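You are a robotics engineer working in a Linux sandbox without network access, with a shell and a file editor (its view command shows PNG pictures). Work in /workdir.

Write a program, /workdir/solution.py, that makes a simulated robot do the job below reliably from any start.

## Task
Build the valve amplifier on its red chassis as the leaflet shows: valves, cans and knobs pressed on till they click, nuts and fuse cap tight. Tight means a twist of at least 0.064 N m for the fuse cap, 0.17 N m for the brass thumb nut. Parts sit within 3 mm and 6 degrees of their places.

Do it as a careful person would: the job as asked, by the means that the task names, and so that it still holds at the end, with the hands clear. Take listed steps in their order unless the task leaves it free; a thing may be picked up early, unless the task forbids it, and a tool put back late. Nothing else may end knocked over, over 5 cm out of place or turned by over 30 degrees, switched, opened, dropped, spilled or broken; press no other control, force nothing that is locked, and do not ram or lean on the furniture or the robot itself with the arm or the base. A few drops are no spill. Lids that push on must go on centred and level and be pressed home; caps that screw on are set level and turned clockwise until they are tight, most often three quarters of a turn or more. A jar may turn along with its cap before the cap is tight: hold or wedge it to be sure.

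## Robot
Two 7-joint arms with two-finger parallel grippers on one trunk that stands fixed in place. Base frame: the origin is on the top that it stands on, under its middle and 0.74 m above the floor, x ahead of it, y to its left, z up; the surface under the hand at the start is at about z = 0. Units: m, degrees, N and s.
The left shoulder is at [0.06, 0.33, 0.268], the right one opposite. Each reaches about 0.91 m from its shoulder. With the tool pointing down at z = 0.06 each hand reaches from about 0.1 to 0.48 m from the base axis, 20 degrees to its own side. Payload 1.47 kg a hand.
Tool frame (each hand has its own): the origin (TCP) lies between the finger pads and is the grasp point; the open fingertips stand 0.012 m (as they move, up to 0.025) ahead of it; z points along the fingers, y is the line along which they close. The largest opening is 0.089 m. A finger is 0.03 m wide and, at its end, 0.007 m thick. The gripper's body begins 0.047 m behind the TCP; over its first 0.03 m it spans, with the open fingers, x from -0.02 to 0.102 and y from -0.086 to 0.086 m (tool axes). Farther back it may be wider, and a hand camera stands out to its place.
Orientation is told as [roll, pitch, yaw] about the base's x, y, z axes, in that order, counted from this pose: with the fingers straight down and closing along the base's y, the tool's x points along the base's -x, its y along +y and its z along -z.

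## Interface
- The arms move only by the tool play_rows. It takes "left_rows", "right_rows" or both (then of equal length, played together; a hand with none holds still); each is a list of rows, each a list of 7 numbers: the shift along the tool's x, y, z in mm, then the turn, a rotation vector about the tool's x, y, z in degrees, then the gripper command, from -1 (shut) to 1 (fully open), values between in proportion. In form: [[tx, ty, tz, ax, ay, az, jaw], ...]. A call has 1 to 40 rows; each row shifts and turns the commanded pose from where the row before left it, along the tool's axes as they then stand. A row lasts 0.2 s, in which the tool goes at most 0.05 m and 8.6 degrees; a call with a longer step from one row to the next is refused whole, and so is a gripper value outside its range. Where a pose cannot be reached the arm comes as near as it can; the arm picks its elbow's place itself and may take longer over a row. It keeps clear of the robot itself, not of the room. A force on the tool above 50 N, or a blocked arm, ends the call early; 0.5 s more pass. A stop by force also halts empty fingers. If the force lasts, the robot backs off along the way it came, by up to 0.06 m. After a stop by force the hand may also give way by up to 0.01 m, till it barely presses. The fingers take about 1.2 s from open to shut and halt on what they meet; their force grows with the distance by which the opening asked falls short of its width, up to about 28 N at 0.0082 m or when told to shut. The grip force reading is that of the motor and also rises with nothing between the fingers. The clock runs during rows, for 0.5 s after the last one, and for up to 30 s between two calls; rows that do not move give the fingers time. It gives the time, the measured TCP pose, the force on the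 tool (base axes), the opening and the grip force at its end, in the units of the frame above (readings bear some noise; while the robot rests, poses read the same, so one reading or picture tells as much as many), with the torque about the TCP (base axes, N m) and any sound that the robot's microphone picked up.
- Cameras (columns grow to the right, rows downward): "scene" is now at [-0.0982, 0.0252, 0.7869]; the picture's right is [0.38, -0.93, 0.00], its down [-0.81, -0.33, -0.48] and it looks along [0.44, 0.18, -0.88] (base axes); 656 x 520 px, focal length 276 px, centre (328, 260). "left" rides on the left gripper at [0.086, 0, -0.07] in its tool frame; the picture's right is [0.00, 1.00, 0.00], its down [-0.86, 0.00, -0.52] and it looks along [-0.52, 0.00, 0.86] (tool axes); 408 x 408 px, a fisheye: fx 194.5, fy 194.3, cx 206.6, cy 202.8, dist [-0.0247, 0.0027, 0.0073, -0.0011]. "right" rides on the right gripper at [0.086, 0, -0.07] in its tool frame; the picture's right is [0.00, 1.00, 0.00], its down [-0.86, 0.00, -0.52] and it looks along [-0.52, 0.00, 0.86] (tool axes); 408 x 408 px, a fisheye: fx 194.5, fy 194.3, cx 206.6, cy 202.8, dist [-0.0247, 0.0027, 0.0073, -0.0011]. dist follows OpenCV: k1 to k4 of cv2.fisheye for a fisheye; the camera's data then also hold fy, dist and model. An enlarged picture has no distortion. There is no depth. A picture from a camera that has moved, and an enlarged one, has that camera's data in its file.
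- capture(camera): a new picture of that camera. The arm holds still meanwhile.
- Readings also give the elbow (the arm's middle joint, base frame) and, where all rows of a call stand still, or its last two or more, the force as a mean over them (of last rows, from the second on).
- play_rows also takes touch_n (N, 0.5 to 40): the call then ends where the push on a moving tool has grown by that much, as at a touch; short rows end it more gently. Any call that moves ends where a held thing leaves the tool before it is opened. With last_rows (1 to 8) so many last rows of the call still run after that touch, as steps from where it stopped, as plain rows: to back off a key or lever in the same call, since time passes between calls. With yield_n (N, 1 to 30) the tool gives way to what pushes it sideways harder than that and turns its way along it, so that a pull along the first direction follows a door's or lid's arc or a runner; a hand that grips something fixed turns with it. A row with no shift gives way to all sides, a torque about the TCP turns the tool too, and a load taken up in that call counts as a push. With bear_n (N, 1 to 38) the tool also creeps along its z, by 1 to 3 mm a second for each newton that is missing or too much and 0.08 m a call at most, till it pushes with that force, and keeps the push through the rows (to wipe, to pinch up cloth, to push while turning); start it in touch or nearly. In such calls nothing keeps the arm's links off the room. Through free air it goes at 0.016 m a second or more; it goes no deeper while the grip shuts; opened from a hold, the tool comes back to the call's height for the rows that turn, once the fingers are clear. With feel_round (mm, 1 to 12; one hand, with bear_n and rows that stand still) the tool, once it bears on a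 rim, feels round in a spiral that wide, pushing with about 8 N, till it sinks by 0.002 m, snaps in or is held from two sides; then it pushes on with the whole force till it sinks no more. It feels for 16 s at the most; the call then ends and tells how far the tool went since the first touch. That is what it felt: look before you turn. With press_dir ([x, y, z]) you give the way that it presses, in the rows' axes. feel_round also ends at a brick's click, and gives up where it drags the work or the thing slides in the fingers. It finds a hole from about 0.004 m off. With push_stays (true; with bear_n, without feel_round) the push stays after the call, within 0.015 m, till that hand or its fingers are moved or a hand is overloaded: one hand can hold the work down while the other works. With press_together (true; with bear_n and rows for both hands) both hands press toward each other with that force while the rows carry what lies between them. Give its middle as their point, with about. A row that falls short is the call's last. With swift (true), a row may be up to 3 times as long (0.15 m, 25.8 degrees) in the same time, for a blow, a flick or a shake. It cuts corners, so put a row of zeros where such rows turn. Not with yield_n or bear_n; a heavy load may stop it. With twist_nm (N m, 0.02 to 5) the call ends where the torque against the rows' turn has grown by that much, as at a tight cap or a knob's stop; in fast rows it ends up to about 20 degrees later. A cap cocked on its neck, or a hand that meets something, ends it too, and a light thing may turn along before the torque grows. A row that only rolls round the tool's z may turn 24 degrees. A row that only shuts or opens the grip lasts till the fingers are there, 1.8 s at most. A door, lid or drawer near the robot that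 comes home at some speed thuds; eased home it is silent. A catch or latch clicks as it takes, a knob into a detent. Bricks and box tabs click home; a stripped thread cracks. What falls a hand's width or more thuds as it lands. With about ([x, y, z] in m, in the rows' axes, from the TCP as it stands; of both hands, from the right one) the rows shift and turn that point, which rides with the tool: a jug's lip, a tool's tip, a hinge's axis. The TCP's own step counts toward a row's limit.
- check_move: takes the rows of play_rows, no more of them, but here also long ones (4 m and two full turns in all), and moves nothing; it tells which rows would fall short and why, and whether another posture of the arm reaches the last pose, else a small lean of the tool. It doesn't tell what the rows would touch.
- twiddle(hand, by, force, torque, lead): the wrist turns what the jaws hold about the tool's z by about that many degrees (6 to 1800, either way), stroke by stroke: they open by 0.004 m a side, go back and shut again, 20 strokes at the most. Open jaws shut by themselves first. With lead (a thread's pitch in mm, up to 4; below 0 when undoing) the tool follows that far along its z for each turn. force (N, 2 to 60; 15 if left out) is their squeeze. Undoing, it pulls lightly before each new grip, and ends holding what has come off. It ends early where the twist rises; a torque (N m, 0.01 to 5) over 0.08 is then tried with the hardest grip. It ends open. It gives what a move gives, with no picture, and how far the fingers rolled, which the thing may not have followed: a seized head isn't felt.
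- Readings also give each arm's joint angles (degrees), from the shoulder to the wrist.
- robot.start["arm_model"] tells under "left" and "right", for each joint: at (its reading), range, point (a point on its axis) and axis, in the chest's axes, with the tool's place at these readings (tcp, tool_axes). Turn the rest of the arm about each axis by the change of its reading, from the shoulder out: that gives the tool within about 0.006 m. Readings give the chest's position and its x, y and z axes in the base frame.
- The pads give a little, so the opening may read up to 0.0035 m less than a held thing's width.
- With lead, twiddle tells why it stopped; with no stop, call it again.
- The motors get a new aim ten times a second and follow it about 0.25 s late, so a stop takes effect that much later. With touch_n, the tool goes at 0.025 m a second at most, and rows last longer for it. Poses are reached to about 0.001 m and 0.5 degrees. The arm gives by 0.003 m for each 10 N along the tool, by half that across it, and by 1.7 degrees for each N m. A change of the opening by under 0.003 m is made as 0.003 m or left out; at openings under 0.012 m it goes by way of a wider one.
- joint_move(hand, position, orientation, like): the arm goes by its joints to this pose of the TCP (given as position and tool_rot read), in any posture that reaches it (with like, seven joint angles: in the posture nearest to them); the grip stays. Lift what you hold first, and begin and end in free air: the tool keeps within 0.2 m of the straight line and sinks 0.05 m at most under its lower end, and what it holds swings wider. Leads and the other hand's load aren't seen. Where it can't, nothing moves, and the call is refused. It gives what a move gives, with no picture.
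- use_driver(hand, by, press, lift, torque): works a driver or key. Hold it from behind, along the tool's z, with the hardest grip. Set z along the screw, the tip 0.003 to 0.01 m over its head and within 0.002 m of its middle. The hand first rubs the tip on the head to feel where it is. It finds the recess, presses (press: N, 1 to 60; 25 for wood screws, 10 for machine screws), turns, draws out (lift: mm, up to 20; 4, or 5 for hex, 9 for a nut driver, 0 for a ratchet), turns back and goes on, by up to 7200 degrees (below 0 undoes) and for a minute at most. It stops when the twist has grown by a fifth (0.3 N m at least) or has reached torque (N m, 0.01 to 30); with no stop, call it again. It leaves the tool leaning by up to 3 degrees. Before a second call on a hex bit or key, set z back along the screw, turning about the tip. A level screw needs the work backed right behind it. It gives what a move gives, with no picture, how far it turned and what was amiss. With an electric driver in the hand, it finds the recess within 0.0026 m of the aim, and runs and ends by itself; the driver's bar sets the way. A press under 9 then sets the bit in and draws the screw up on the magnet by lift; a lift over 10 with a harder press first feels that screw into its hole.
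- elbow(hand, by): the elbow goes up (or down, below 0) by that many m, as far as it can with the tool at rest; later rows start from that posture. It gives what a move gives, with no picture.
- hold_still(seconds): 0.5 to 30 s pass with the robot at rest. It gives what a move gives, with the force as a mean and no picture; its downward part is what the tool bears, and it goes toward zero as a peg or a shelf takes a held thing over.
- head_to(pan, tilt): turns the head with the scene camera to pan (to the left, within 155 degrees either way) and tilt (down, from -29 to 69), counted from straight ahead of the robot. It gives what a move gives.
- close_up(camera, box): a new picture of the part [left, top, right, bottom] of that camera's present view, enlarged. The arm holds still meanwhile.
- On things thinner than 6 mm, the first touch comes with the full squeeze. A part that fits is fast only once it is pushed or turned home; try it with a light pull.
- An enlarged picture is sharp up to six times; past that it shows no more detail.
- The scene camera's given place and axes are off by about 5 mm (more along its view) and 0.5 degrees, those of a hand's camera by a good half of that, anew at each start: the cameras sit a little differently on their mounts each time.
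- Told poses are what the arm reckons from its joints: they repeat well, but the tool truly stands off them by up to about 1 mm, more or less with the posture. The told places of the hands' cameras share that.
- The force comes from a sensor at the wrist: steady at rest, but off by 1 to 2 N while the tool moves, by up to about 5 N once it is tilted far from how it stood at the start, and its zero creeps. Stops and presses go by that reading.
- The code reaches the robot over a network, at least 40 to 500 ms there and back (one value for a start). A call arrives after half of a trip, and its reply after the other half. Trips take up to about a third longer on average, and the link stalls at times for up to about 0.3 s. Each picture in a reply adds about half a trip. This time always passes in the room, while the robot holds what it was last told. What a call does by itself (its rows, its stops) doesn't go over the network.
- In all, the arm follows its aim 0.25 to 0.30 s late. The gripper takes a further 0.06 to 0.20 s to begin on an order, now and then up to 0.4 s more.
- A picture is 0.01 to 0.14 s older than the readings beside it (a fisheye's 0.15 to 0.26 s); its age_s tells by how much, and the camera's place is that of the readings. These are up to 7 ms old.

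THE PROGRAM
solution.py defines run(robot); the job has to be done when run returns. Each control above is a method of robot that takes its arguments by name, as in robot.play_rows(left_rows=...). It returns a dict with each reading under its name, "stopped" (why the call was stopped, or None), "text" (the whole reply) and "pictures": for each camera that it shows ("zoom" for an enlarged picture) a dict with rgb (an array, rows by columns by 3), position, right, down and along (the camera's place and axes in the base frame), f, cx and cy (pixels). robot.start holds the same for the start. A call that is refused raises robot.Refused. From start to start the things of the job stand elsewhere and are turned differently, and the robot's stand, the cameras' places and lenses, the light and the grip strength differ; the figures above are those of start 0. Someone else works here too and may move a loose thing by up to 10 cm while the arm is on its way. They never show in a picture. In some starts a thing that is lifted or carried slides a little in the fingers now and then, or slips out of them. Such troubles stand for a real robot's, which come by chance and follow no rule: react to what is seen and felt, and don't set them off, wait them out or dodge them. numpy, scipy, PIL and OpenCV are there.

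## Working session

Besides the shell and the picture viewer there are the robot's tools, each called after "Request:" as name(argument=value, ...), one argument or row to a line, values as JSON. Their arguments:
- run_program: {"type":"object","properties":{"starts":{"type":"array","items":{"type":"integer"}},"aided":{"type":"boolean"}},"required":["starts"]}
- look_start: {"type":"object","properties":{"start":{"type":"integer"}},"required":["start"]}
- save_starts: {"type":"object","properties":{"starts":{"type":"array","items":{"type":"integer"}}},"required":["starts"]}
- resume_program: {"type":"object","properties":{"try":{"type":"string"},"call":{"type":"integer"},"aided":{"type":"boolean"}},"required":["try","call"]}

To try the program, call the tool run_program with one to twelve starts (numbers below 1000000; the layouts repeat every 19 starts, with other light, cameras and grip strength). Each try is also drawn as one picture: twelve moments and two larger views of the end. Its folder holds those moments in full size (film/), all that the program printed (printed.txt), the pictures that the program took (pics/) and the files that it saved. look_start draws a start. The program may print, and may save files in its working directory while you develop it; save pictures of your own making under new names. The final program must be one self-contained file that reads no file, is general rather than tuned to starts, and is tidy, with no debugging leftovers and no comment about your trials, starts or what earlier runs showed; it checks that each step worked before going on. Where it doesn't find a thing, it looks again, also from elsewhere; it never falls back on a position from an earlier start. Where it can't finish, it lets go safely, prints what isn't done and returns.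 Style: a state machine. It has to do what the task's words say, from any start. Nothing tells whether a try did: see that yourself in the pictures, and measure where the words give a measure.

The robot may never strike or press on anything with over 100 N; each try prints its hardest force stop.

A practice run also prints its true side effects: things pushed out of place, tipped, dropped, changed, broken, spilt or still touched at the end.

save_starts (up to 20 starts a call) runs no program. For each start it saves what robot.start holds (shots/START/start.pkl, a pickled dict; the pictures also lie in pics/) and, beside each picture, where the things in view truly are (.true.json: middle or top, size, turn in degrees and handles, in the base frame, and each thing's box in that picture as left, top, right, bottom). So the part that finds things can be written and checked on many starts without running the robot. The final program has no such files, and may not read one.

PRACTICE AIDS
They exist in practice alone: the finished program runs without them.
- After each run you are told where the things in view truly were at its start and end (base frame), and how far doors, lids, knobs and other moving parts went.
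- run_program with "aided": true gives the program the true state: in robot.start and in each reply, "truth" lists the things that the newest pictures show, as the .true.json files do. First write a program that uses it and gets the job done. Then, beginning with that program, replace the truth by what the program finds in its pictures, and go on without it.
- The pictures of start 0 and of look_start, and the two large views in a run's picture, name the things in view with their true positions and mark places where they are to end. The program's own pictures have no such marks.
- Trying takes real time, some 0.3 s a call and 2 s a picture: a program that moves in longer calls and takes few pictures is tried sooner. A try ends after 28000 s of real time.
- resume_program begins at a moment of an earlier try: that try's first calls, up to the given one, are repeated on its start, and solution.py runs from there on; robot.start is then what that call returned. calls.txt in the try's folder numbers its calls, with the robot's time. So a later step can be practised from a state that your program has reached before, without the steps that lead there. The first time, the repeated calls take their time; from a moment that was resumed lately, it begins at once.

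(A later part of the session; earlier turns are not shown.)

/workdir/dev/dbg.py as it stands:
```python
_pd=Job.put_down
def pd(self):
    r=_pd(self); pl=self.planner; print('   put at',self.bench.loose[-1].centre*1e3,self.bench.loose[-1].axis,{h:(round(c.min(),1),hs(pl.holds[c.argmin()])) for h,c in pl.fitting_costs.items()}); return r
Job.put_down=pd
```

```bash
cd /workdir/dev/src; cat 35_vision.py
```

```text
# ---------------------------------------------------------------------------------------------- seeing

RANDOM = np.random.default_rng(0)


def tones(colours):
    """Brightness, yellowness, and redness beside the run from blue to yellow, all as logarithms."""
    red, green, blue = np.moveaxis(np.log(colours + 4), -1, 0)
    return np.stack([green, green - blue, red - green - 0.55 * (green - blue)], -1)


def likeness(values, colour):
    """From 0 to 1, how well tones fit a colour, given by its name or by its numbers in the table.
    Yellow counts as light, so that wood in shadow does not pass for a dark part."""
    values = values + values[..., 1:2] * np.float32([1.5, 0, 0])
    ranges = COLOUR_RANGES[list(COLOURS).index(colour) if isinstance(colour, str) else colour]
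    inside = np.minimum(values - ranges[..., 0], ranges[..., 1] - values) * np.float32([3, 10, 14])
    return np.clip(np.minimum(np.minimum(inside[..., 0], inside[..., 1]), inside[..., 2]) + 0.5, 0, 1)


class View:
    """Pictures taken from one place, laid together on a square of a plane (by default a level one)."""

    def __init__(self, pictures, camera, middle, half, step, axes=np.eye(3)):
        self.eye, self.step, self.axes = true_place(pictures[0], camera.error)[0], step, axes
        self.corner = middle - axes @ [half, half, 0]
        span = step * np.arange(2 * half / step)
        points = lattice(span, span, 0.0) @ axes.T + self.corner
        colours, depth = np.zeros(points.shape, np.float32), np.full(points.shape[:2], -np.inf)
        for picture in pictures:
            new, inside = resample(picture, camera.error, points)
            both = (inside > 0) & (depth > 0)
            if both.sum() > 500:
                new *= colours[both].sum() / new[both].sum()
            colours[inside > depth] = new[inside > depth]
            depth = np.maximum(depth, inside)
        self.colours = colours
        self.seen = (depth > 1).astype(np.uint8)
        self.levels = {}
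        self.wood = self.wood_tones(camera.wood)

    def wood_tones(self, usual):
        """The tones of the bench top in this light, judged from what shows of it and of the mats."""
        values = tones(blurred(self.colours, 2))[::4, ::4][self.seen[::4, ::4] > 0]
        values = np.vstack([values, values + [0.25, 0.56, 0.08]])
        values = values[(np.abs(values - usual) < [0.6, 0.13, 0.08]).all(1)]
        return np.float32(np.median(np.vstack([values, np.tile(usual, (300, 1))]), 0))

    def pixels(self, points):
        """Where points show, as (column, row)."""
        eye = np.float32((self.eye - self.corner) @ self.axes / self.step)
        rays = (np.float32(points) - np.float32(self.eye)) @ np.float32(self.axes)
        scale = eye[2] / np.maximum(-rays[..., 2], np.float32(0.005))
        return np.stack([rays[..., k] * scale + eye[k] for k in (1, 0)], -1)

    def hide(self, points):
        """Marks what lies behind the hull of the points as not seen."""
        points = points[(self.eye - points) @ self.axes[:, 2] > 0.005]
        if len(points):
            cv2.fillConvexPoly(self.seen, cv2.convexHull(np.clip(self.pixels(points), -2e4, 2e4).astype(np.int32)), 0)

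    def shows(self, colour, points, blur):
        """From -1 to 1, how well the colour fits at each of a lattice of points; nought where they are not seen."""
        pixels = self.pixels(points)
        return (2 * likeness(sampled(self.at_level(blur)[0], pixels), colour) - 1) * sampled(self.seen, pixels)

    def line_field(self):
        """The strength and doubled direction of the edges, each counted against those round it."""
        values = tones(blurred(self.colours, max(0.8, 0.4 * MM / self.step)))
        du, dv = (cv2.Sobel(values, -1, *order, scale=MM / self.step / 8) * np.float32([1, 2, 2]) for order in ((1, 0), (0, 1)))
        uu, uv, vv = (du * du).sum(-1), (du * dv).sum(-1), (dv * dv).sum(-1)
        scale = np.sqrt((uu + vv + 1e-6) * (blurred(uu + vv, 2.5 * MM / self.step) + 0.004))
        return np.stack([uu - vv, 2 * uv], -1) / scale[..., None]

    def at_level(self, blur):
        """The tones and the line field, softened."""
        if blur not in self.levels:
            sigma = blur / self.step
            self.levels[blur] = tones(blurred(self.colours, sigma)) - self.wood, blurred(self.line_field(), sigma)
        return self.levels[blur]


def sampled(image, pixels):
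    return cv2.remap(image, pixels, None, cv2.INTER_LINEAR if image.dtype == np.float32 else cv2.INTER_NEAREST)


def agreement(kind, centres, axes, views, blur, by_colour=1.0):
    """For each pose of the kind, how well its lines and colours show in the views."""
    sums, weights = np.zeros((2, 3, len(centres)))
    for view in views:
        own, (points, across, outline, faces, colours) = kind.showing(axes, unit(view.eye - centres))
        points, beside, faces = (view.pixels(some @ np.float32(np.swapaxes(own, 1, 2)) + np.float32(centres[:, None]))
                                 for some in (points, points + (2 * MM + blur) * across, faces))
        values, lines = view.at_level(blur)
        (u, v), (even, odd) = np.moveaxis(beside - points, -1, 0), np.moveaxis(sampled(lines, points), -1, 0)
        for k, (value, weight) in enumerate((
                ((even * (u * u - v * v) + odd * 2 * u * v) / (u * u + v * v + 1e-6), sampled(view.seen, points)),
                (likeness(sampled(values, faces), colours), sampled(view.seen, faces)),
                (likeness(sampled(values, beside), kind.colour), sampled(view.seen, beside) * outline))):
            sums[k] += (value * weight).mean(1)
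            weights[k] += weight.mean(1)
    return np.array([1, by_colour, -0.7 * by_colour]) @ (sums / (weights + 0.1)) * (weights[0] / len(views)) ** 0.35


def refine(kind, measure, centres, axes, blur, rounds, turning=2.5):
    """Moves each pose uphill by trying others round it."""
    for k in range(rounds):
        size = 1.3 * blur * 0.5 ** (k / rounds)
        shifts, turns = (np.concatenate([some, -some], 1) for some in RANDOM.normal(0, size, (2, len(centres), 24, 3)))
        tried_centres = centres[:, None] + shifts * [1, 1, 1.5]
        tried_axes = unit(axes[:, None] + turns * turning / kind.length)
        scores = measure(tried_centres.reshape(-1, 3), tried_axes.reshape(-1, 3), blur).reshape(-1, 48)
        weights = np.maximum(np.argsort(np.argsort(scores), 1) - 41, 0)[..., None] / 21
        centres, axes = (tried_centres * weights).sum(1), unit((tried_axes * weights).sum(1))
    return centres, axes, measure(centres, axes, blur)


def distinct(centres, axes, scores, count, apart):
    """The best poses, no two of them alike."""
    scores, chosen = scores.copy(), []
    while len(chosen) < count and np.isfinite(scores.max()):
        chosen.append(best := scores.argmax())
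        near = np.linalg.norm(centres - centres[best], axis=1) < apart
        scores[near & (axes @ axes[best] > 0.85)] = -np.inf
        scores[near] -= 0.1
    return centres[chosen], axes[chosen]


def square(middle, half, step, z):
    span = np.arange(-half, half, step)
    return lattice(middle[0] + span, middle[1] + span, z)


class Patch:
    """A square of the bench: views of it, and the heights of the things in it on which parts may rest."""

    def __init__(self, views, middle, half, supports=(), barred=()):
        self.views, self.middle, self.half = views, middle * [1, 1, 0], half
        self.spots = square(middle, half + 0.05, 0.002, 0)
        self.relief = np.zeros(self.spots.shape[:2])
        for solid, top in [(solid, solid.centre[2] + solid.half[2]) for solid in supports] + [(solid, 1) for solid in barred]:
            self.relief = np.maximum(self.relief, top * (solid.distance(self.spots + solid.centre[2] * UP) < -0.003))

    def holds(self, part):
        return np.abs(part.centre - self.middle)[:2].max() < self.half

    def ground(self, points):
        cells = np.clip(np.rint((points - self.spots[0, 0]) / 0.002), 0, len(self.relief) - 1).astype(int)
        return self.relief[cells[..., 0], cells[..., 1]]

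    def afloat(self, kind, centres, axes):
        """How far each pose is above what lies under it."""
        points = centres[:, None] + kind.underside(axes)
        return (points[..., 2] - self.ground(points)).min(1)

    def round_guesses(self, kind):
        """Poses of the kind strewn over the places where its colour stands out."""
        spots = square(self.middle, self.half, 0.002, 0.012)
        spots[..., 2] += np.minimum(self.ground(spots), DECK * MM)
        seen = sum(sampled(view.seen, view.pixels(spots)) for view in self.views)
        shows = (seen + sum(view.shows(kind.colour, spots, 2 * MM) for view in self.views)) / np.maximum(2 * seen, 1)
        weight = np.clip(blurred(shows, 2) - np.maximum(blurred(shows, 12), 0.2), 0, 0.3) + 1e-6
        count = int(np.clip(100 * weight.sum(), 3000, 20000))
        centres = spots.reshape(-1, 3)[spread_over(weight.ravel(), count)] + RANDOM.normal(0, 2 * MM, (count, 3))
        tilts = np.radians(RANDOM.choice([*kind.rests, kind.rests[0]], count))[:, None]
        axes = heading(RANDOM.uniform(0, 360, count)) * np.sin(tilts) + UP * np.cos(tilts)
        return centres - self.afloat(kind, centres, axes)[:, None] * UP, axes

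    def rectangles(self, colour, length, width, z):
        """For each heading the place where such a rectangle is best filled with the colour; the best first."""
        spots = square(self.middle, self.half + 0.1, 0.004, z)
        shows = np.float32(sum(view.shows(colour, spots, 2 * MM) for view in self.views))
        offsets, found = square([0, 0], 0.182, 0.004, 0), []
        for yaw in np.arange(0, 180, 2.0):
            inside = (np.abs(offsets @ rotation(yaw * UP)) < [length / 2, width / 2, 1]).all(-1)
            match = cv2.filter2D(shows, -1, np.float32(inside / inside.sum()), borderType=cv2.BORDER_CONSTANT)
            found += [(match.max(), spots.reshape(-1, 3)[match.argmax()], yaw + turn) for turn in (0, 180)]
        return sorted(found, key=lambda option: -option[0])

    def plate_guesses(self, kind):
        length, width = (np.array(kind.size[:2]) - 2 * kind.rim) * MM
        _, centres, yaws = zip(*self.rectangles(kind.colour, length, width, 0.018 if kind is GUARD else BOARD / 2))
        return np.array(centres), heading(np.array(yaws))

    def measure(self, kind, centres, axes, blur):
        """For each pose, its agreement with the views, less a toll if the kind is unlikely to rest so."""
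        afloat = self.afloat(kind, centres, axes)
        toll = np.maximum(afloat - (0.01 if kind is GUARD else 0.003), 0) / 0.04 + np.maximum(-afloat - 0.001, 0) / 0.012
        toll += kind.doubt * np.clip(4 * np.abs(axes[:, 2]) - 1.2, 0, 1)
        toll += np.maximum(angle_between(axes, UP) - max(kind.rests) - 30, 0) / 60
        return agreement(kind, centres, axes, self.views, blur) - toll

    def settled(self, part):
        """The part stood upright if it leans less than it could without falling, and lifted out of its ground."""
        kind, centres, axes = part.kind, part.centre[None], part.axis[None]
        if abs(part.axis[2]) > (0.93 if kind.length > 4 * kind.radius else 0.985):
            centres, axes, _ = refine(kind, partial(self.measure, kind), centres, np.sign(axes * UP), 0.6 * MM, 8, 0)
        return replace(part, centre=centres[0] - np.clip(self.afloat(kind, centres, axes)[0], -0.0015, 0) * UP, axis=axes[0])

    def candidates(self, kind, expected=()):
        """The likeliest poses of the kind, with those to which the expected parts lead; the best first."""
        measure = partial(self.measure, kind)
        centres, axes = self.round_guesses(kind) if isinstance(kind, Round) else self.plate_guesses(kind)
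        scores = np.concatenate([measure(centres[k:k + 1000], axes[k:k + 1000], 2 * MM) for k in range(0, len(axes), 1000)])
        count = 10 if isinstance(kind, Round) and self.half > 0.1 else 3
        centres, axes = distinct(centres, axes, scores, 3 * count, 0.012)
        centres, axes = distinct(*refine(kind, measure, centres, axes, 2 * MM, 6), count, 0.008)
        centres = np.vstack([centres, centres, *(part.centre for part in expected)])
        axes = np.vstack([axes, -axes, *(part.axis for part in expected)])
        centres, axes = distinct(*refine(kind, measure, centres, axes, MM, 10), count + 2 + len(expected), 0.005)
        found = [Part(kind, *pose) for pose in zip(*refine(kind, measure, centres, axes, 0.5 * MM, 8))]
        return sorted(found, key=lambda part: -part.score)

    def cloth(self):
        """A box round the green cloth, as far as it shows; or None."""
        spots = square(self.middle, self.half, 0.003, 0.015)
        green = np.uint8(sum(view.shows("green", spots, 2 * MM) for view in self.views) > 0.5)
        labels = cv2.connectedComponents(cv2.morphologyEx(green, cv2.MORPH_OPEN, disc(2)))[1]
        sizes = np.bincount(labels.ravel(), labels.ravel() > 0)
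        if sizes.max() < 150:
            return None
        (x, y), size, yaw = cv2.minAreaRect(np.float32(spots[labels == sizes.argmax()][:, :2]))
        return box([x, y, 0.015], [*np.subtract(size, 0.015), 0.03], yaw)


def find_leaflet(view):
    """The leaflet as a solid that leans back from its foot, a 42 cm line between wood and paper; or None."""
    along, depth = grid(np.linspace(-0.205, 0.205, 28), [0.004, 0.01])
    ends, back = grid([-1, 1], [0.004, 0.008, 0.012, 0.016])
    paper = np.r_[np.c_[depth, along], np.c_[back, 0.204 * ends]] @ np.eye(2, 3)
    wood = np.r_[np.c_[-depth, along], np.c_[back, 0.218 * ends]] @ np.eye(2, 3)
    x, y = grid(np.arange(0.36, 0.62, 0.003), np.arange(0.05, 0.35, 0.006))
    feet, best = np.c_[x, y, 0 * x], (0.3, None, None)
    for yaw in np.arange(-20, 21.0):
        inner, outer = (feet[:, None] + some @ rotation(yaw * UP).T for some in (paper, wood))
        scores = (view.shows("wood", outer, MM) + view.shows("cream", inner, MM) - view.shows("wood", inner, MM)).mean(1) / 3
        best = max(best, (scores.max(), feet[scores.argmax()], yaw), key=lambda option: option[0])
    if best[1] is None:
        return None
    axes = rotation(best[2] * UP) @ rotation([0, 24, 0])
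    return Solid(best[1] + axes @ [0.05, 0, 0.14], axes, np.array([0.05, 0.215, 0.165]))
```

```bash
cd /workdir/dev/src; cat 30_parts.py; cat ../wrap.py; cat ../mk.sh; cat ../sim.py
```

```text
# ---------------------------------------------------------------------------------------------- the parts

# ranges of lightness, yellowness and redness (see tones and likeness), counted from those of the wooden bench top
COLOURS = {"wood": ((-1.0, 9), (-0.15, 0.17), (-0.16, 0.09)), "mat": ((-2.6, -0.5), (-9, -0.46), (-0.3, 0.03)),
           "green": ((-9, 9), (-9, 0.0), (-9, -0.33)), "dark": ((-9, -1.05), (-0.54, 0.7), (-0.3, 0.14)),
           "steel": ((-1.1, 9), (-0.47, -0.15), (-0.1, 0.1)), "cream": ((-0.7, 9), (-0.38, -0.1), (-0.12, 0.04)),
           "brown": ((-1.3, 9), (-0.3, 9), (0.1, 0.33)), "brass": ((-9, 9), (0.14, 9), (-9, -0.07)),
           "red": ((-9, 9), (-9, 9), (0.25, 9))}
COLOUR_RANGES = np.array(list(COLOURS.values()), np.float32)
BOARD = 0.009   # the height of the boards that the parts are laid out on


def spread_over(weights, count):
    """Indices of that many samples, spread evenly by weight."""
    sums = np.cumsum(weights, dtype=float)
    return np.searchsorted(sums, (np.arange(count) + 0.5) / count * sums[-1])


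@dataclass(frozen=True, eq=False)
class Round:
    """A kind of round part. Its profile runs from the middle of its foot to the middle of its top, each corner as
    (radius in mm, height in mm, colour of the face that ends there, whether the corner shows as a line)."""
    name: str
    colour: str
    profile: tuple
    rests: tuple   # the tilts at which it may come to rest
    sure: float    # the agreement with the pictures from which it counts as found
    doubt: float = 0.0   # how much more it takes if it seems to stand on end, as then it looks like many a thing

    @cached_property
    def corners(self):
        corners = np.array([(0, 0)] + [corner[:2] for corner in self.profile]) * MM
        return corners - [0, corners[:, 1].max() / 2]

    @cached_property
    def radius(self):
        return self.corners[:, 0].max()

    @cached_property
    def length(self):
        return 2 * self.corners[:, 1].max()

    def radius_at(self, z):
        return np.interp(z, self.corners[:, 1] + 1e-7 * np.arange(len(self.corners)), self.corners[:, 0], -1, -1)

    def underside(self, axes):
        """For each axis, the lowest points of the profile's corners and the two flanks, counted from the centre."""
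        down = unit(axes * axes[:, 2:] - UP)[:, None]
        flank = self.radius * np.cross(down, axes[:, None])
        return np.hstack([self.corners[:, :1] * down + self.corners[:, 1:] * axes[:, None], flank, -flank])

    def solids(self, centre, axis):
        return [rod(centre + low * axis, centre + high * axis, max(a, b))
                for (a, low), (b, high) in itertools.pairwise(self.corners) if high - low > MM]

    def struck(self, points, direction):
        """Whether rays from the points pass through it."""
        path = points[:, None] + np.arange(0.5 * MM, self.length + self.radius, 0.7 * MM)[:, None] * direction
        return (np.hypot(path[..., 0], path[..., 1]) < self.radius_at(path[..., 2]) - 0.25 * MM).any(1)

    def aspect(self, slant):
        """Even samples of the lines and faces that show to an eye in the x-z plane, at the slant from the axis:
        points on the lines, the ways across them, which of them are outline, points on faces, their colours."""
        eye = rotation([0, slant, 0]) @ UP
        ring = heading(np.arange(1.0, 360, 2))
        steps = np.diff(self.corners, axis=0)
        normals = [n * ring - m * UP for m, n in unit(steps)]
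        lines, faces = [], []
        for k, (_, _, colour, sharp) in enumerate(self.profile):
            radius, z = np.linspace(*self.corners[k:k + 2], 2 * int(np.linalg.norm(steps[k]) / MM) + 3)[1::2].T
            length = np.linalg.norm(steps[k]) / len(z)
            points = radius[:, None, None] * ring + z[:, None, None] * UP
            facing = normals[k] @ eye
            if colour:
                area = radius[:, None] * length * np.maximum(facing, 0)
                faces.append(np.c_[area.ravel(), points.reshape(-1, 3), np.full(area.size, list(COLOURS).index(colour))])
            for j in np.flatnonzero((facing * np.roll(facing, 1) < 0)):
                tangent = unit(steps[k, 0] * ring[j] + steps[k, 1] * UP) * length
                lines.append(np.c_[points[:, j], np.tile([*tangent, *normals[k][j]], (len(z), 1))])
            if k + 1 < len(steps):
                beyond, (radius, z) = normals[k + 1] @ eye, self.corners[k + 1]
                shows = (facing * beyond < 0) | (bool(sharp) & (np.maximum(facing, beyond) > 0))
                lines.append(np.c_[radius * ring + z * UP, np.cross(UP, ring) * radius * np.radians(2),
                                   normals[k] + normals[k + 1]][shows])
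        points, tangents, outward = np.split(np.vstack(lines), 3, 1)
        across = np.cross(tangents, eye)
        chosen = spread_over(np.linalg.norm(across, axis=1) * ~self.struck(points, eye), 72)
        points, across = points[chosen], unit(across[chosen] * np.sum(across * outward, 1)[chosen, None])
        outline = ~self.struck(points + MM * across - self.radius * eye, eye) & ~self.struck(points + MM * across, -eye)
        faces = np.vstack(faces)
        faces = faces[spread_over(faces[:, 0], 401)]
        faces = faces[spread_over(~self.struck(faces[:, 1:4], eye), 48)]
        return np.float32(points), np.float32(across), outline, np.float32(faces[:, 1:4]), faces[:, 4].astype(int)

    @cached_property
    def aspects(self):
        return [np.array(column) for column in zip(*(self.aspect(slant) for slant in np.arange(2, 181, 4)))]

    def showing(self, axes, toward):
        """For each pose, its own axes and its aspect to an eye in the given direction."""
        slant = (angle_between(axes, toward) / 4.001).astype(int)
        return frame(axes, toward + 1e-6), [column[slant] for column in self.aspects]


@dataclass(frozen=True, eq=False)
class Plate:
    """A kind of flat thing, with its axis along its x. All in mm, and counted from its centre."""
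    name: str
    colour: str
    size: tuple
    rim: float           # the width of its wooden rim
    holes: tuple = ()    # x, y, radius
    stands: tuple = ()   # x, y, radius, top
    blocks: tuple = ()   # x, y, length, width, top
    sure: float = 1.3
    rests = (90,)
    doubt = 0.0

    @property
    def length(self):
        return self.size[0] * MM

    @property
    def radius(self):
        return self.size[1] * MM / 2

    def underside(self, axes):
        return np.linspace(-0.4, 0.4, 5)[:, None] * self.length * axes[:, None] - self.size[2] * MM / 2 * UP

    def axes(self, axis):
        return frame(UP - axis * axis[..., 2:], axis)

    def solids(self, centre, axis):
        axes = self.axes(axis)
        return ([Solid(centre, axes, np.array(self.size) * MM / 2)]
                + [rod(centre + axes @ [x, y, 0] * MM, centre + axes @ [x, y, top] * MM, radius * MM)
                   for x, y, radius, top in self.stands]
                + [Solid(centre + axes @ [x, y, top / 2] * MM, axes, np.array([*size, top]) * MM / 2)
                   for x, y, *size, top in self.blocks])

    @cached_property
    def aspect(self):
        half = np.array(self.size) / 2 - [self.rim, self.rim, 0]
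        sides, ring = heading(np.arange(4) * 90.0), heading(np.arange(0, 360, 30.0))
        lines = [[*((side + along * np.cross(UP, side) + UP) * half), *side, 1] for side in sides
                 for along in np.linspace(-0.9, 0.9, int(np.abs(np.cross(UP, side)) @ half / 5) + 4)]
        lines += [[*(radius * way + [x, y, top]), *way, 0] for way in ring
                  for x, y, radius, top in self.stands + tuple((*hole, half[2]) for hole in self.holes)]
        faces = [[x * half[0], y * half[1], half[2], list(COLOURS).index(self.colour)]
                 for x in np.linspace(-0.95, 0.95, 12) for y in (-0.8, -0.6, 0.6, 0.8)]
        faces += [[*(0.8 * radius * way + [x, y, top]), list(COLOURS).index("wood")]
                  for x, y, radius, top in self.stands for way in ring]
        lines, faces = np.float32(lines), np.float32(faces)
        return lines[:, :3] * MM, lines[:, 3:6], lines[:, 6] > 0, faces[:, :3] * MM, faces[:, 3].astype(int)

    def showing(self, axes, toward):
        return self.axes(axes), self.aspect


def valve(name, base, radius, length):
    """A valve with a base that is 1.2 mm wider all round than its glass."""
    pins = (9.5, 0, "steel", 0), (9.5, 11.5, "steel", 0)
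    foot = (radius, 11.5, base, 1), (radius, 28.5, base, 1), (radius - 1.2, 28.5, base, 0)
    glass = (radius - 1.2, length - 13.5, "dark", 0), (radius - 4, length - 6.5, "dark", 0), (0, length, "dark", 0)
    return Round(name, "dark", pins + foot + glass, (90, 0), 0.78, 0.15)


RECTIFIER = valve("rectifier", "brown", 14.7, 71)
POWER_VALVE = valve("power valve", "dark", 15.6, 83)
SMALL_VALVE = Round("small valve", "dark", ((6, 0, "steel", 0), (6, 7, "steel", 0), (10.3, 7, "dark", 1), (10.3, 44, "dark", 0),
                                            (7.5, 50, "dark", 0), (0, 56, "dark", 0)), (90, 0), 0.88, 0.5)
CAN = Round("screening can", "steel", ((12.5, 0, None, 1), (14.2, 0, None, 1), (14.2, 63, "steel", 1), (5.5, 63, None, 1),
                                       (0, 63, None, 0)), (90, 0, 180), 1.15, 0.15)
CAP = Round("fuse cap", "dark", ((7, 0, "dark", 1), (11, 0, None, 1), (11, 12, "dark", 0), (11.5, 12.5, "dark", 0),
                                 (11.5, 31, "dark", 0), (10.5, 32, "dark", 1), (0, 32, None, 0)), (90, 0, 180), 1.15)
KNOB = Round("knob", "cream", ((3.3, 0, "dark", 1), (11.5, 0, "cream", 1), (11.5, 12, "cream", 0), (10.3, 19, "cream", 1),
                               (8.3, 19, "cream", 1), (0, 19, "steel", 0)), (0, 30, 90, 180), 1.2)
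NUT = Round("thumb nut", "brass", ((3, 0, "dark", 1), (6, 0, "brass", 1), (6, 4, "brass", 0), (12, 4, "brass", 1),
                                   (12, 14, "brass", 1), (3, 14, "brass", 1), (0, 14, "dark", 0)), (0, 25, 50, 90, 180), 1.2)
FUSE = Round("fuse", "steel", ((3.1, 0, "steel", 1), (3.1, 6, "steel", 1), (3.1, 26, None, 1), (3.1, 32, "steel", 1),
                               (0, 32, "steel", 0)), (90, 0), 0.8)
GUARD = Plate("valve guard", "steel", (260, 38, 6), 0,
              holes=(*((27 * k, 0, 7.9) for k in range(-3, 4)), (-118, 0, 3.5), (118, 0, 3.5)))
VALVE_BOARD = Plate("valve board", "mat", (219, 263, 9), 6.5, blocks=((75, -84, 50, 8, 12.5), (75, 84, 50, 8, 12.5)),
                    stands=((-70, 80, 11, 17.5), (5, 80, 17.3, 17.5), (5, 0, 17.3, 17.5), (5, -80, 17.3, 17.5)))
CAN_BOARD = Plate("can board", "mat", (219, 209, 9), 6.5, stands=((0, 0, 13.7, 16.5), (0, -75, 13.7, 16.5)))
LEAD_BOARD = Plate("lead board", "steel", (251, 251, 9), 6.5, blocks=((0, 0, 200, 200, 12),), sure=1.0)
BOARDS = (VALVE_BOARD, CAN_BOARD, LEAD_BOARD)


@dataclass(eq=False)
class Part:
    kind: Round | Plate
    centre: np.ndarray
    axis: np.ndarray   # from its foot to its top
    score: float = 0.0

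    def solids(self):
        return self.kind.solids(self.centre, self.axis)

    def skin(self, step=0.005):
        return np.vstack([solid.surface(step) for solid in self.solids()])

    def distance(self, points):
        return clearance(points, self.solids())


# ---- development wrapper
import pickle as _pk, time as _tm, traceback as _tb, sys as _sys
np.set_printoptions(precision=1,suppress=True,linewidth=250)
CFG={}
class _Stop(BaseException): pass
class _W:
    def __init__(s,robot):
        s._r=robot; s.start=robot.start; s.Refused=robot.Refused; s.n=0; s.f=open('log.txt','w'); s.t=0; s.rec=[]; s.truth=[]; s.tag=''; s.line=''; s.bad=0; s.turned=0
    def note(s,*a): print(f'   [{s.n}]',*a,file=s.f,flush=True)
    def __getattr__(s,name):
        def f(**kw):
            try: r=getattr(s._r,name)(**kw)
            except s._r.Refused as e: s.note('REFUSED',name,e); raise
            s.n+=1
            hs=[h for h in('left','right') if h+'_rows' in kw or kw.get('hand')==h]
            a={k:(len(v) if k.endswith('rows') and not isinstance(v,int) else np.round(v,2).tolist() if not isinstance(v,(str,bool)) else v) for k,v in kw.items() if k!='box'}
            ex=[l[:330].split('; the commanded')[0] for l in r['text'].split('\n') if not l.startswith(('left_','right_','time','chest','head pan','left joints','right joints'))]
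            o=''
            if 'left_position' in r:
                s.t=r['time']
                for h in hs: o+=f" {h[0].upper()} {(np.array(r[h+'_position'])*1000).round(1).tolist()} {r[h+'_tool_rot']} F{r[h+'_ft_force']} T{r[h+'_wrist_torque']} w{r[h+'_grip_width']*1000:.1f}/{r[h+'_grip_force']} q{np.round(r[h+'_joint angles']).astype(int).tolist()}"
            if name=='close_up':
                s.truth=r.get('truth',[]); j=s.job; h=kw['camera']
                s.rec.append(dict(n=s.n,tag=s.tag,hand=h,pic=r['pictures']['zoom'],pose=j.rig.pose(h),opening=j.rig.opening(h),truth=s.truth,error=j.rig.cameras[h].error,wood=j.rig.cameras[h].wood,
                    hold=j.hold and (j.hold.kind.name,j.hold.centre,j.hold.axis,j.hold.width),part=j.part and (j.part.kind.name,j.part.centre,j.part.axis),step=j.to_do and j.to_do[0].name))
            for w in('leant','out of reach','thud','crack'):
                if w in r['text'] and name!='check_move': s.line+=f' !{w}@{s.n}'
            print(s.n,f'{s.t:.1f}',name,' '.join(f'{k}={v}' for k,v in a.items()),o.replace(', ',','),*(ex if name!='close_up' else []),file=s.f,flush=True)
            if s.t>CFG.get('tmax',1500): raise _Stop()
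            return r
        return f
_KEY={'rectifier':'rectifier','power valve':'power','small valve':'small','screening can':'screening can','fuse cap':'fuse cap','knob':'knob','thumb nut':'nut','fuse':'fuse','valve guard':'guard'}
def _true(part):
    T=[t for t in DEV.truth if _KEY[part.kind.name] in t['name'] and 'board' not in t['name'] and (part.kind is not FUSE or t['name']=='fuse')]
    if not T: return ''
    t=min(T,key=lambda t:np.linalg.norm(t['centre']-part.centre)); return f" err{(part.centre-t['centre'])*1e3} tilt {angle_between(part.axis,UP):.0f}/{t['tilt']}"
def _hs(h): return 'end' if abs(h.axis[1])>.5 else f'phi{np.degrees(np.arctan2(h.axis[0],-h.axis[2])):.0f}[{h.pad_span()[0]*1e3:.0f},{h.pad_span()[1]*1e3:.0f}]x{h.centre[0]*1e3:.0f}'
def _tag(name,after=None):
    f=getattr(Eyes,name)
    def w(self,*a,**k):
        old=DEV.tag; DEV.tag=name
        try: r=f(self,*a,**k)
        finally: DEV.tag=old
        if after: after(self,r,*a)
        return r
    setattr(Eyes,name,w)
def _ch(self,r,*a):
    c=self.bench.chassis; t=[t for t in DEV.truth if 'chassis' in t['name']]
    DEV.note('CHASSIS',f'{c.x*1e3:.1f} {c.y*1e3:.1f} {wrap(c.yaw):.2f}',t and (t[0]['centre'],t[0]['yaw']),[(h,k.error*[1e3,1e3,1e3,1,1,1]) for h,k in self.rig.cameras.items()] if len(a)==2 else '')
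_tag('inspect',lambda s,r,p: DEV.note('INSPECT',p.kind.name,p.centre*1e3,'->',r and f'{r.centre*1e3} {np.round(r.axis,2).tolist()} s{r.score:.2f}'+_true(r)))
_tag('check_hold',lambda s,r,h,hold: DEV.note('HOLD',_hs(hold),_true(hold.part(*s.rig.pose(h))),'->',_hs(r),_true(r.part(*s.rig.pose(h)))))
_tag('survey',lambda s,r,*a: DEV.note('SURVEY',[(p.kind.name,np.round(p.centre*1e3).astype(int).tolist(),round(float(p.score),2)) for p in s.bench.loose]))
for _n in('check_chassis','calibrate','find_chassis'): _tag(_n,_ch)
def _state(name):
    f=getattr(Job,name)
    def w(self):
        DEV.job=self; t=_tm.process_time(); n=len(self.to_do); nm=n and self.to_do[0].name; DEV.note('==',name.upper(),self.to_do[0].name if self.to_do else '')
        try: nxt=f(self)
        except Setback as e:
            DEV.note('SETBACK',e); DEV.line+=f' X{name}@{DEV.n}'; DEV.bad+=1
            if DEV.bad>CFG.get('bad',99): print(e); raise _Stop()
            raise
        o=''
        if name in('pick','pass_over') and self.hold: o=f' {self.hand[0].upper()} {_hs(self.hold)}'; DEV.note(o)
        if name in('put_down','clear_way','search'): DEV.line+=' '+name
        DEV.note(f'cpu {_tm.process_time()-t:.1f}')
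        if len(self.to_do)<n:
            if DEV.line: print(f'{nm} t={DEV.t:.0f}{DEV.line}')
            DEV.line=''
        if name=='survey' and 'steps' in CFG:
            k=CFG['steps']; k=k(self) if callable(k) else k; self.to_do=[LEAFLET[i] for i in k]; self.bench.fitted=[LEAFLET[i] for i in CFG.get('virtual',[])]
        return nxt
    setattr(Job,name,w)
for _s in list(State)[:-1]: _state(_s.name.lower())
_wu=Job.winds_up
def _winds(self,hold,angle,twist):
    r=_wu(self,hold,angle,twist); DEV.note('WINDS',r,f'{self.twist(hold)-twist+self.planner.step.twist:.2f} after {DEV.turned:.0f}'); 
    if r: DEV.line+=f' tight{self.twist(hold)-twist+self.planner.step.twist:.2f}@{DEV.turned:.0f}'; DEV.turned=0
    return r
Job.winds_up=_winds
_sb=Job.swing_back
def _swb(self,*a):
    r=_sb(self,*a); DEV.turned+=r[1]; return r
Job.swing_back=_swb
_run=run
def run(robot):
    global DEV
    DEV=_W(robot); t0=_tm.time()
    try: _run(DEV)
    except _Stop: print('dev stop')
    except Exception: print(_tb.format_exc()[-900:])
    print(f'end t={DEV.t:.0f} calls={DEV.n} real={_tm.time()-t0:.0f} cpu={_tm.process_time():.0f}',DEV.line)
    if CFG.get('rec',1): _pk.dump(DEV.rec,open('rec.pkl','wb'))
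# usage: mk.sh 'CFG.update(...)'  -> dev build;  mk.sh final -> clean build
cd /workdir/dev
if [ "$1" = final ]; then cat src/*.py > ../solution.py; else (cat src/*.py wrap.py; echo "$1") > ../solution.py; fi
python -c "import ast;ast.parse(open('/workdir/solution.py').read())" && wc -l ../solution.py
from lib import *
import re
build(globals()); G=globals()
cv2.setNumThreads(1)
np.set_printoptions(precision=1,suppress=True,linewidth=200)
V=os.environ.get('V')
def hs(h): return 'end' if abs(h.axis[1])>.5 else f'phi{np.degrees(np.arctan2(h.axis[0],-h.axis[2])):.0f}[{h.pad_span()[0]*1e3:.0f},{h.pad_span()[1]*1e3:.0f}]'
class Kin(FakeRobot):
    def __init__(s,S):
        s.start=startof(S); s.r={k:v for k,v in s.start.items() if k not in('pictures','arm_model')}; s.t=0; s.n=0; s.turned=0; s.bad=[]
    def run(s,kw):
        out={}
        for h in OTHER:
            if h+'_rows' in kw:
                p,R=s.job.rig.pose(h); P=[]
                for r in kw[h+'_rows']:
                    p=p+R@np.array(r[:3])*MM; R=R@rotation(r[3:6]); P.append((p,R))
                out[h]=P,s.job.rig.arms[h].solve(*stacked(P))
        return out
    def check_move(s,**kw):
        s.t+=.3; return {'text':'fall short' if any(v[1][1].min()<-25 for v in s.run(kw).values()) else 'ok'}
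    def elbow(s,**kw): return s.r
    def joint_move(s,hand,like,**kw):
        r=s.r=dict(s.r); r[hand+'_joint angles']=np.array(like); s.t+=2; return r
    def play_rows(s,**kw):
        r=s.r=dict(s.r); r['text']=''; r['stopped']=None; j=s.job; s.n+=1
        for h,(P,(q,e)) in s.run(kw).items():
            rows=np.array(kw[h+'_rows']); k=3 if kw.get('swift') else 1
            assert len(rows)<=40 and np.linalg.norm(rows[:,:3],axis=1).max()<=50*k+1e-6, rows
            roll=np.abs(rows[:,:5]).max(1)==0
            assert (np.linalg.norm(rows[:,3:6],axis=1)<=np.where(roll,max(24,8.6*k),8.6*k)).all(), rows
            p,R=P[-1]; dt=.2*len(rows)
            if 'touch_n' in kw and sys._getframe(6).f_code.co_name=='put_down' or 'touch_n' in kw and sys._getframe(7).f_code.co_name=='put_down': p=p+.008*UP
            if 'touch_n' in kw: dt=max(dt,np.linalg.norm(rows[:,:3],axis=1).sum()/25)
            if 'feel_round' in kw or kw.get('bear_n')==3: p=p-j.above_seat()*UP; r['text']='heard: snap'; dt=6; s.turned=0
            if 'twist_nm' in kw:
                a=np.linalg.norm(rows[:,3:6],axis=1).sum(); s.angle=a if not s.turned else s.angle; s.turned+=a
                if s.turned>(1800 if j.planner.step.kind is NUT else 1050): r['stopped']='torque'
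            r[h+'_position']=p; r[h+'_tool_rot']=Rotation.from_matrix(R*[-1,1,-1]).as_euler('xyz',degrees=True); r[h+'_joint angles']=q[-1]
            w=(rows[-1,6]+1)/2*FULL_OPENING
            if w==0:
                f=sys._getframe()
                while f.f_code.co_name not in('pick','pass_over','tighten') and f.f_back: f=f.f_back
                w=r[h+'_grip_width'] if r[h+'_grip_force']>5 else f.f_locals['hold'].width
                r[h+'_grip_force']=28
            else: r[h+'_grip_force']=0
            r[h+'_grip_width']=w
        s.t+=dt+.8; return r
def view(self,hand,middle,half,on_deck=False): return None
Eyes.view=view
def inspect(self,part):
    half=part.kind.length/2+.025
    across_arm = bearing(part.centre - self.rig.arms[nearer_hand(part.centre)].foot) + 90
    azimuth = bearing(part.axis) if abs(part.axis[2]) < 0.8 and part.kind is not GUARD else across_arm
    self.views(part.centre, min(half, 0.15), azimuth, 28, max(0.22, 2 * half))
    if abs(part.axis[2])>.975: part.axis=UP*np.sign(part.axis[2])
    return part
Eyes.inspect=inspect
Eyes.check_chassis=lambda self,hand: self.face_dials(hand,self.bench.chassis)
Eyes.check_hold=lambda self,hand,hold: hold
Job.sits=lambda self,h,z: True
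Job.winds_up=lambda self,*a: True
for name in [s.name.lower() for s in State][:-1]:
    def w(self,f=getattr(Job,name),name=name):
        t=time.time(); n=len(self.to_do); nxt=f(self); o=''
        if name=='pick' and self.hold: o=f' {self.hand[0].upper()} {hs(self.hold)} lean{angle_between(self.rig.pose(self.hand)[1][:,2],-UP):.0f}'
        if name=='pass_over': o=f' {hs(self.hold)}'
        if name=='tighten': o=f' {self.hand[0].upper()} {self.rig.robot.angle:.0f} lean{angle_between(self.rig.pose(self.hand)[1][:,2],-UP):.0f}'
        if name=='fit': o=f' lean{angle_between(self.rig.pose(self.hand)[1][:,2],-UP):.0f}'
        if name in('pick','pass_over','fit','put_down','clear_way','tighten','recover','search'): self.line+=f' {name}{o} |'
        if len(self.to_do)<n:
            if V or any(x in self.line for x in('put_down','clear','recover')) or re.search('(fit|tighten . .{2,3}) lean[1-9]',self.line): print(S,LEAFLET[15-n].name,self.line,f't={self.rig.robot.t:.0f} cpu={time.time()-self.t0:.0f}',flush=True)
            self.line=''
        return nxt
    setattr(Job,name,w)
_route=Mover.route
def route(self,hand,goal,beside=()):
    r=_route(self,hand,goal,beside)
    if r is None and os.environ.get('D'):
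        start=self.rig.pose(hand); points=self.skin(hand); solids=[*self.bench.solids(),*beside]
        def who(P):
            g=np.array([gaps(points,*stacked(P),[s],.02) for s in solids]); k,i=np.unravel_index(g.argmin(),g.shape); return f'{g.min()*1e3:.0f}@{P[i][0]*1e3} by {solids[k].centre*1e3}'
        print('  ROUTE',hand,start[0]*1e3,f'{bearing(start[1][:,0]):.0f}','->',goal[0]*1e3,f'{bearing(goal[1][:,0]):.0f}','other',self.rig.pose(OTHER[hand])[0]*1e3)
        for height in (.175,.29):
            a,b=self.raised(hand,start,points,height),self.raised(hand,goal,points,height); ac=self.sweep(hand,a,b)
            print('    ',height,self.rig.arms[hand].solve(*stacked([a,b]))[1],ac and who([q for a_,b_ in itertools.pairwise([a,*ac]) for q in line(a_,b_,.02,7)]),'| up',who(line(start,a,.015,8)),'| down',who(line(b,goal,.015,8)))
    return r
Mover.route=route
if os.environ.get('X'): exec(open('dbg.py').read())
for S in map(int,sys.argv[1:]):
    rb=Kin(S); job=rb.job=Job(rb); b=world(S,G)[1]; job.bench.__dict__.update(b.__dict__); job.line=''; job.t0=time.time()
    job.survey=lambda: State.CHOOSE; job.surveyed=True; job.search=lambda: State.DONE
    K=int(os.environ.get('K',0)); job.to_do=job.to_do[K:]; job.bench.fitted=list(LEAFLET[:K])
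    for st in LEAFLET[:K]: job.bench.loose.remove(max((p for p in job.bench.loose if p.kind is st.kind),key=lambda p:p.score))
    job.run(); print(S,f't={rb.t:.0f} calls={rb.n} cpu={time.time()-job.t0:.0f}',job.line,flush=True)
```

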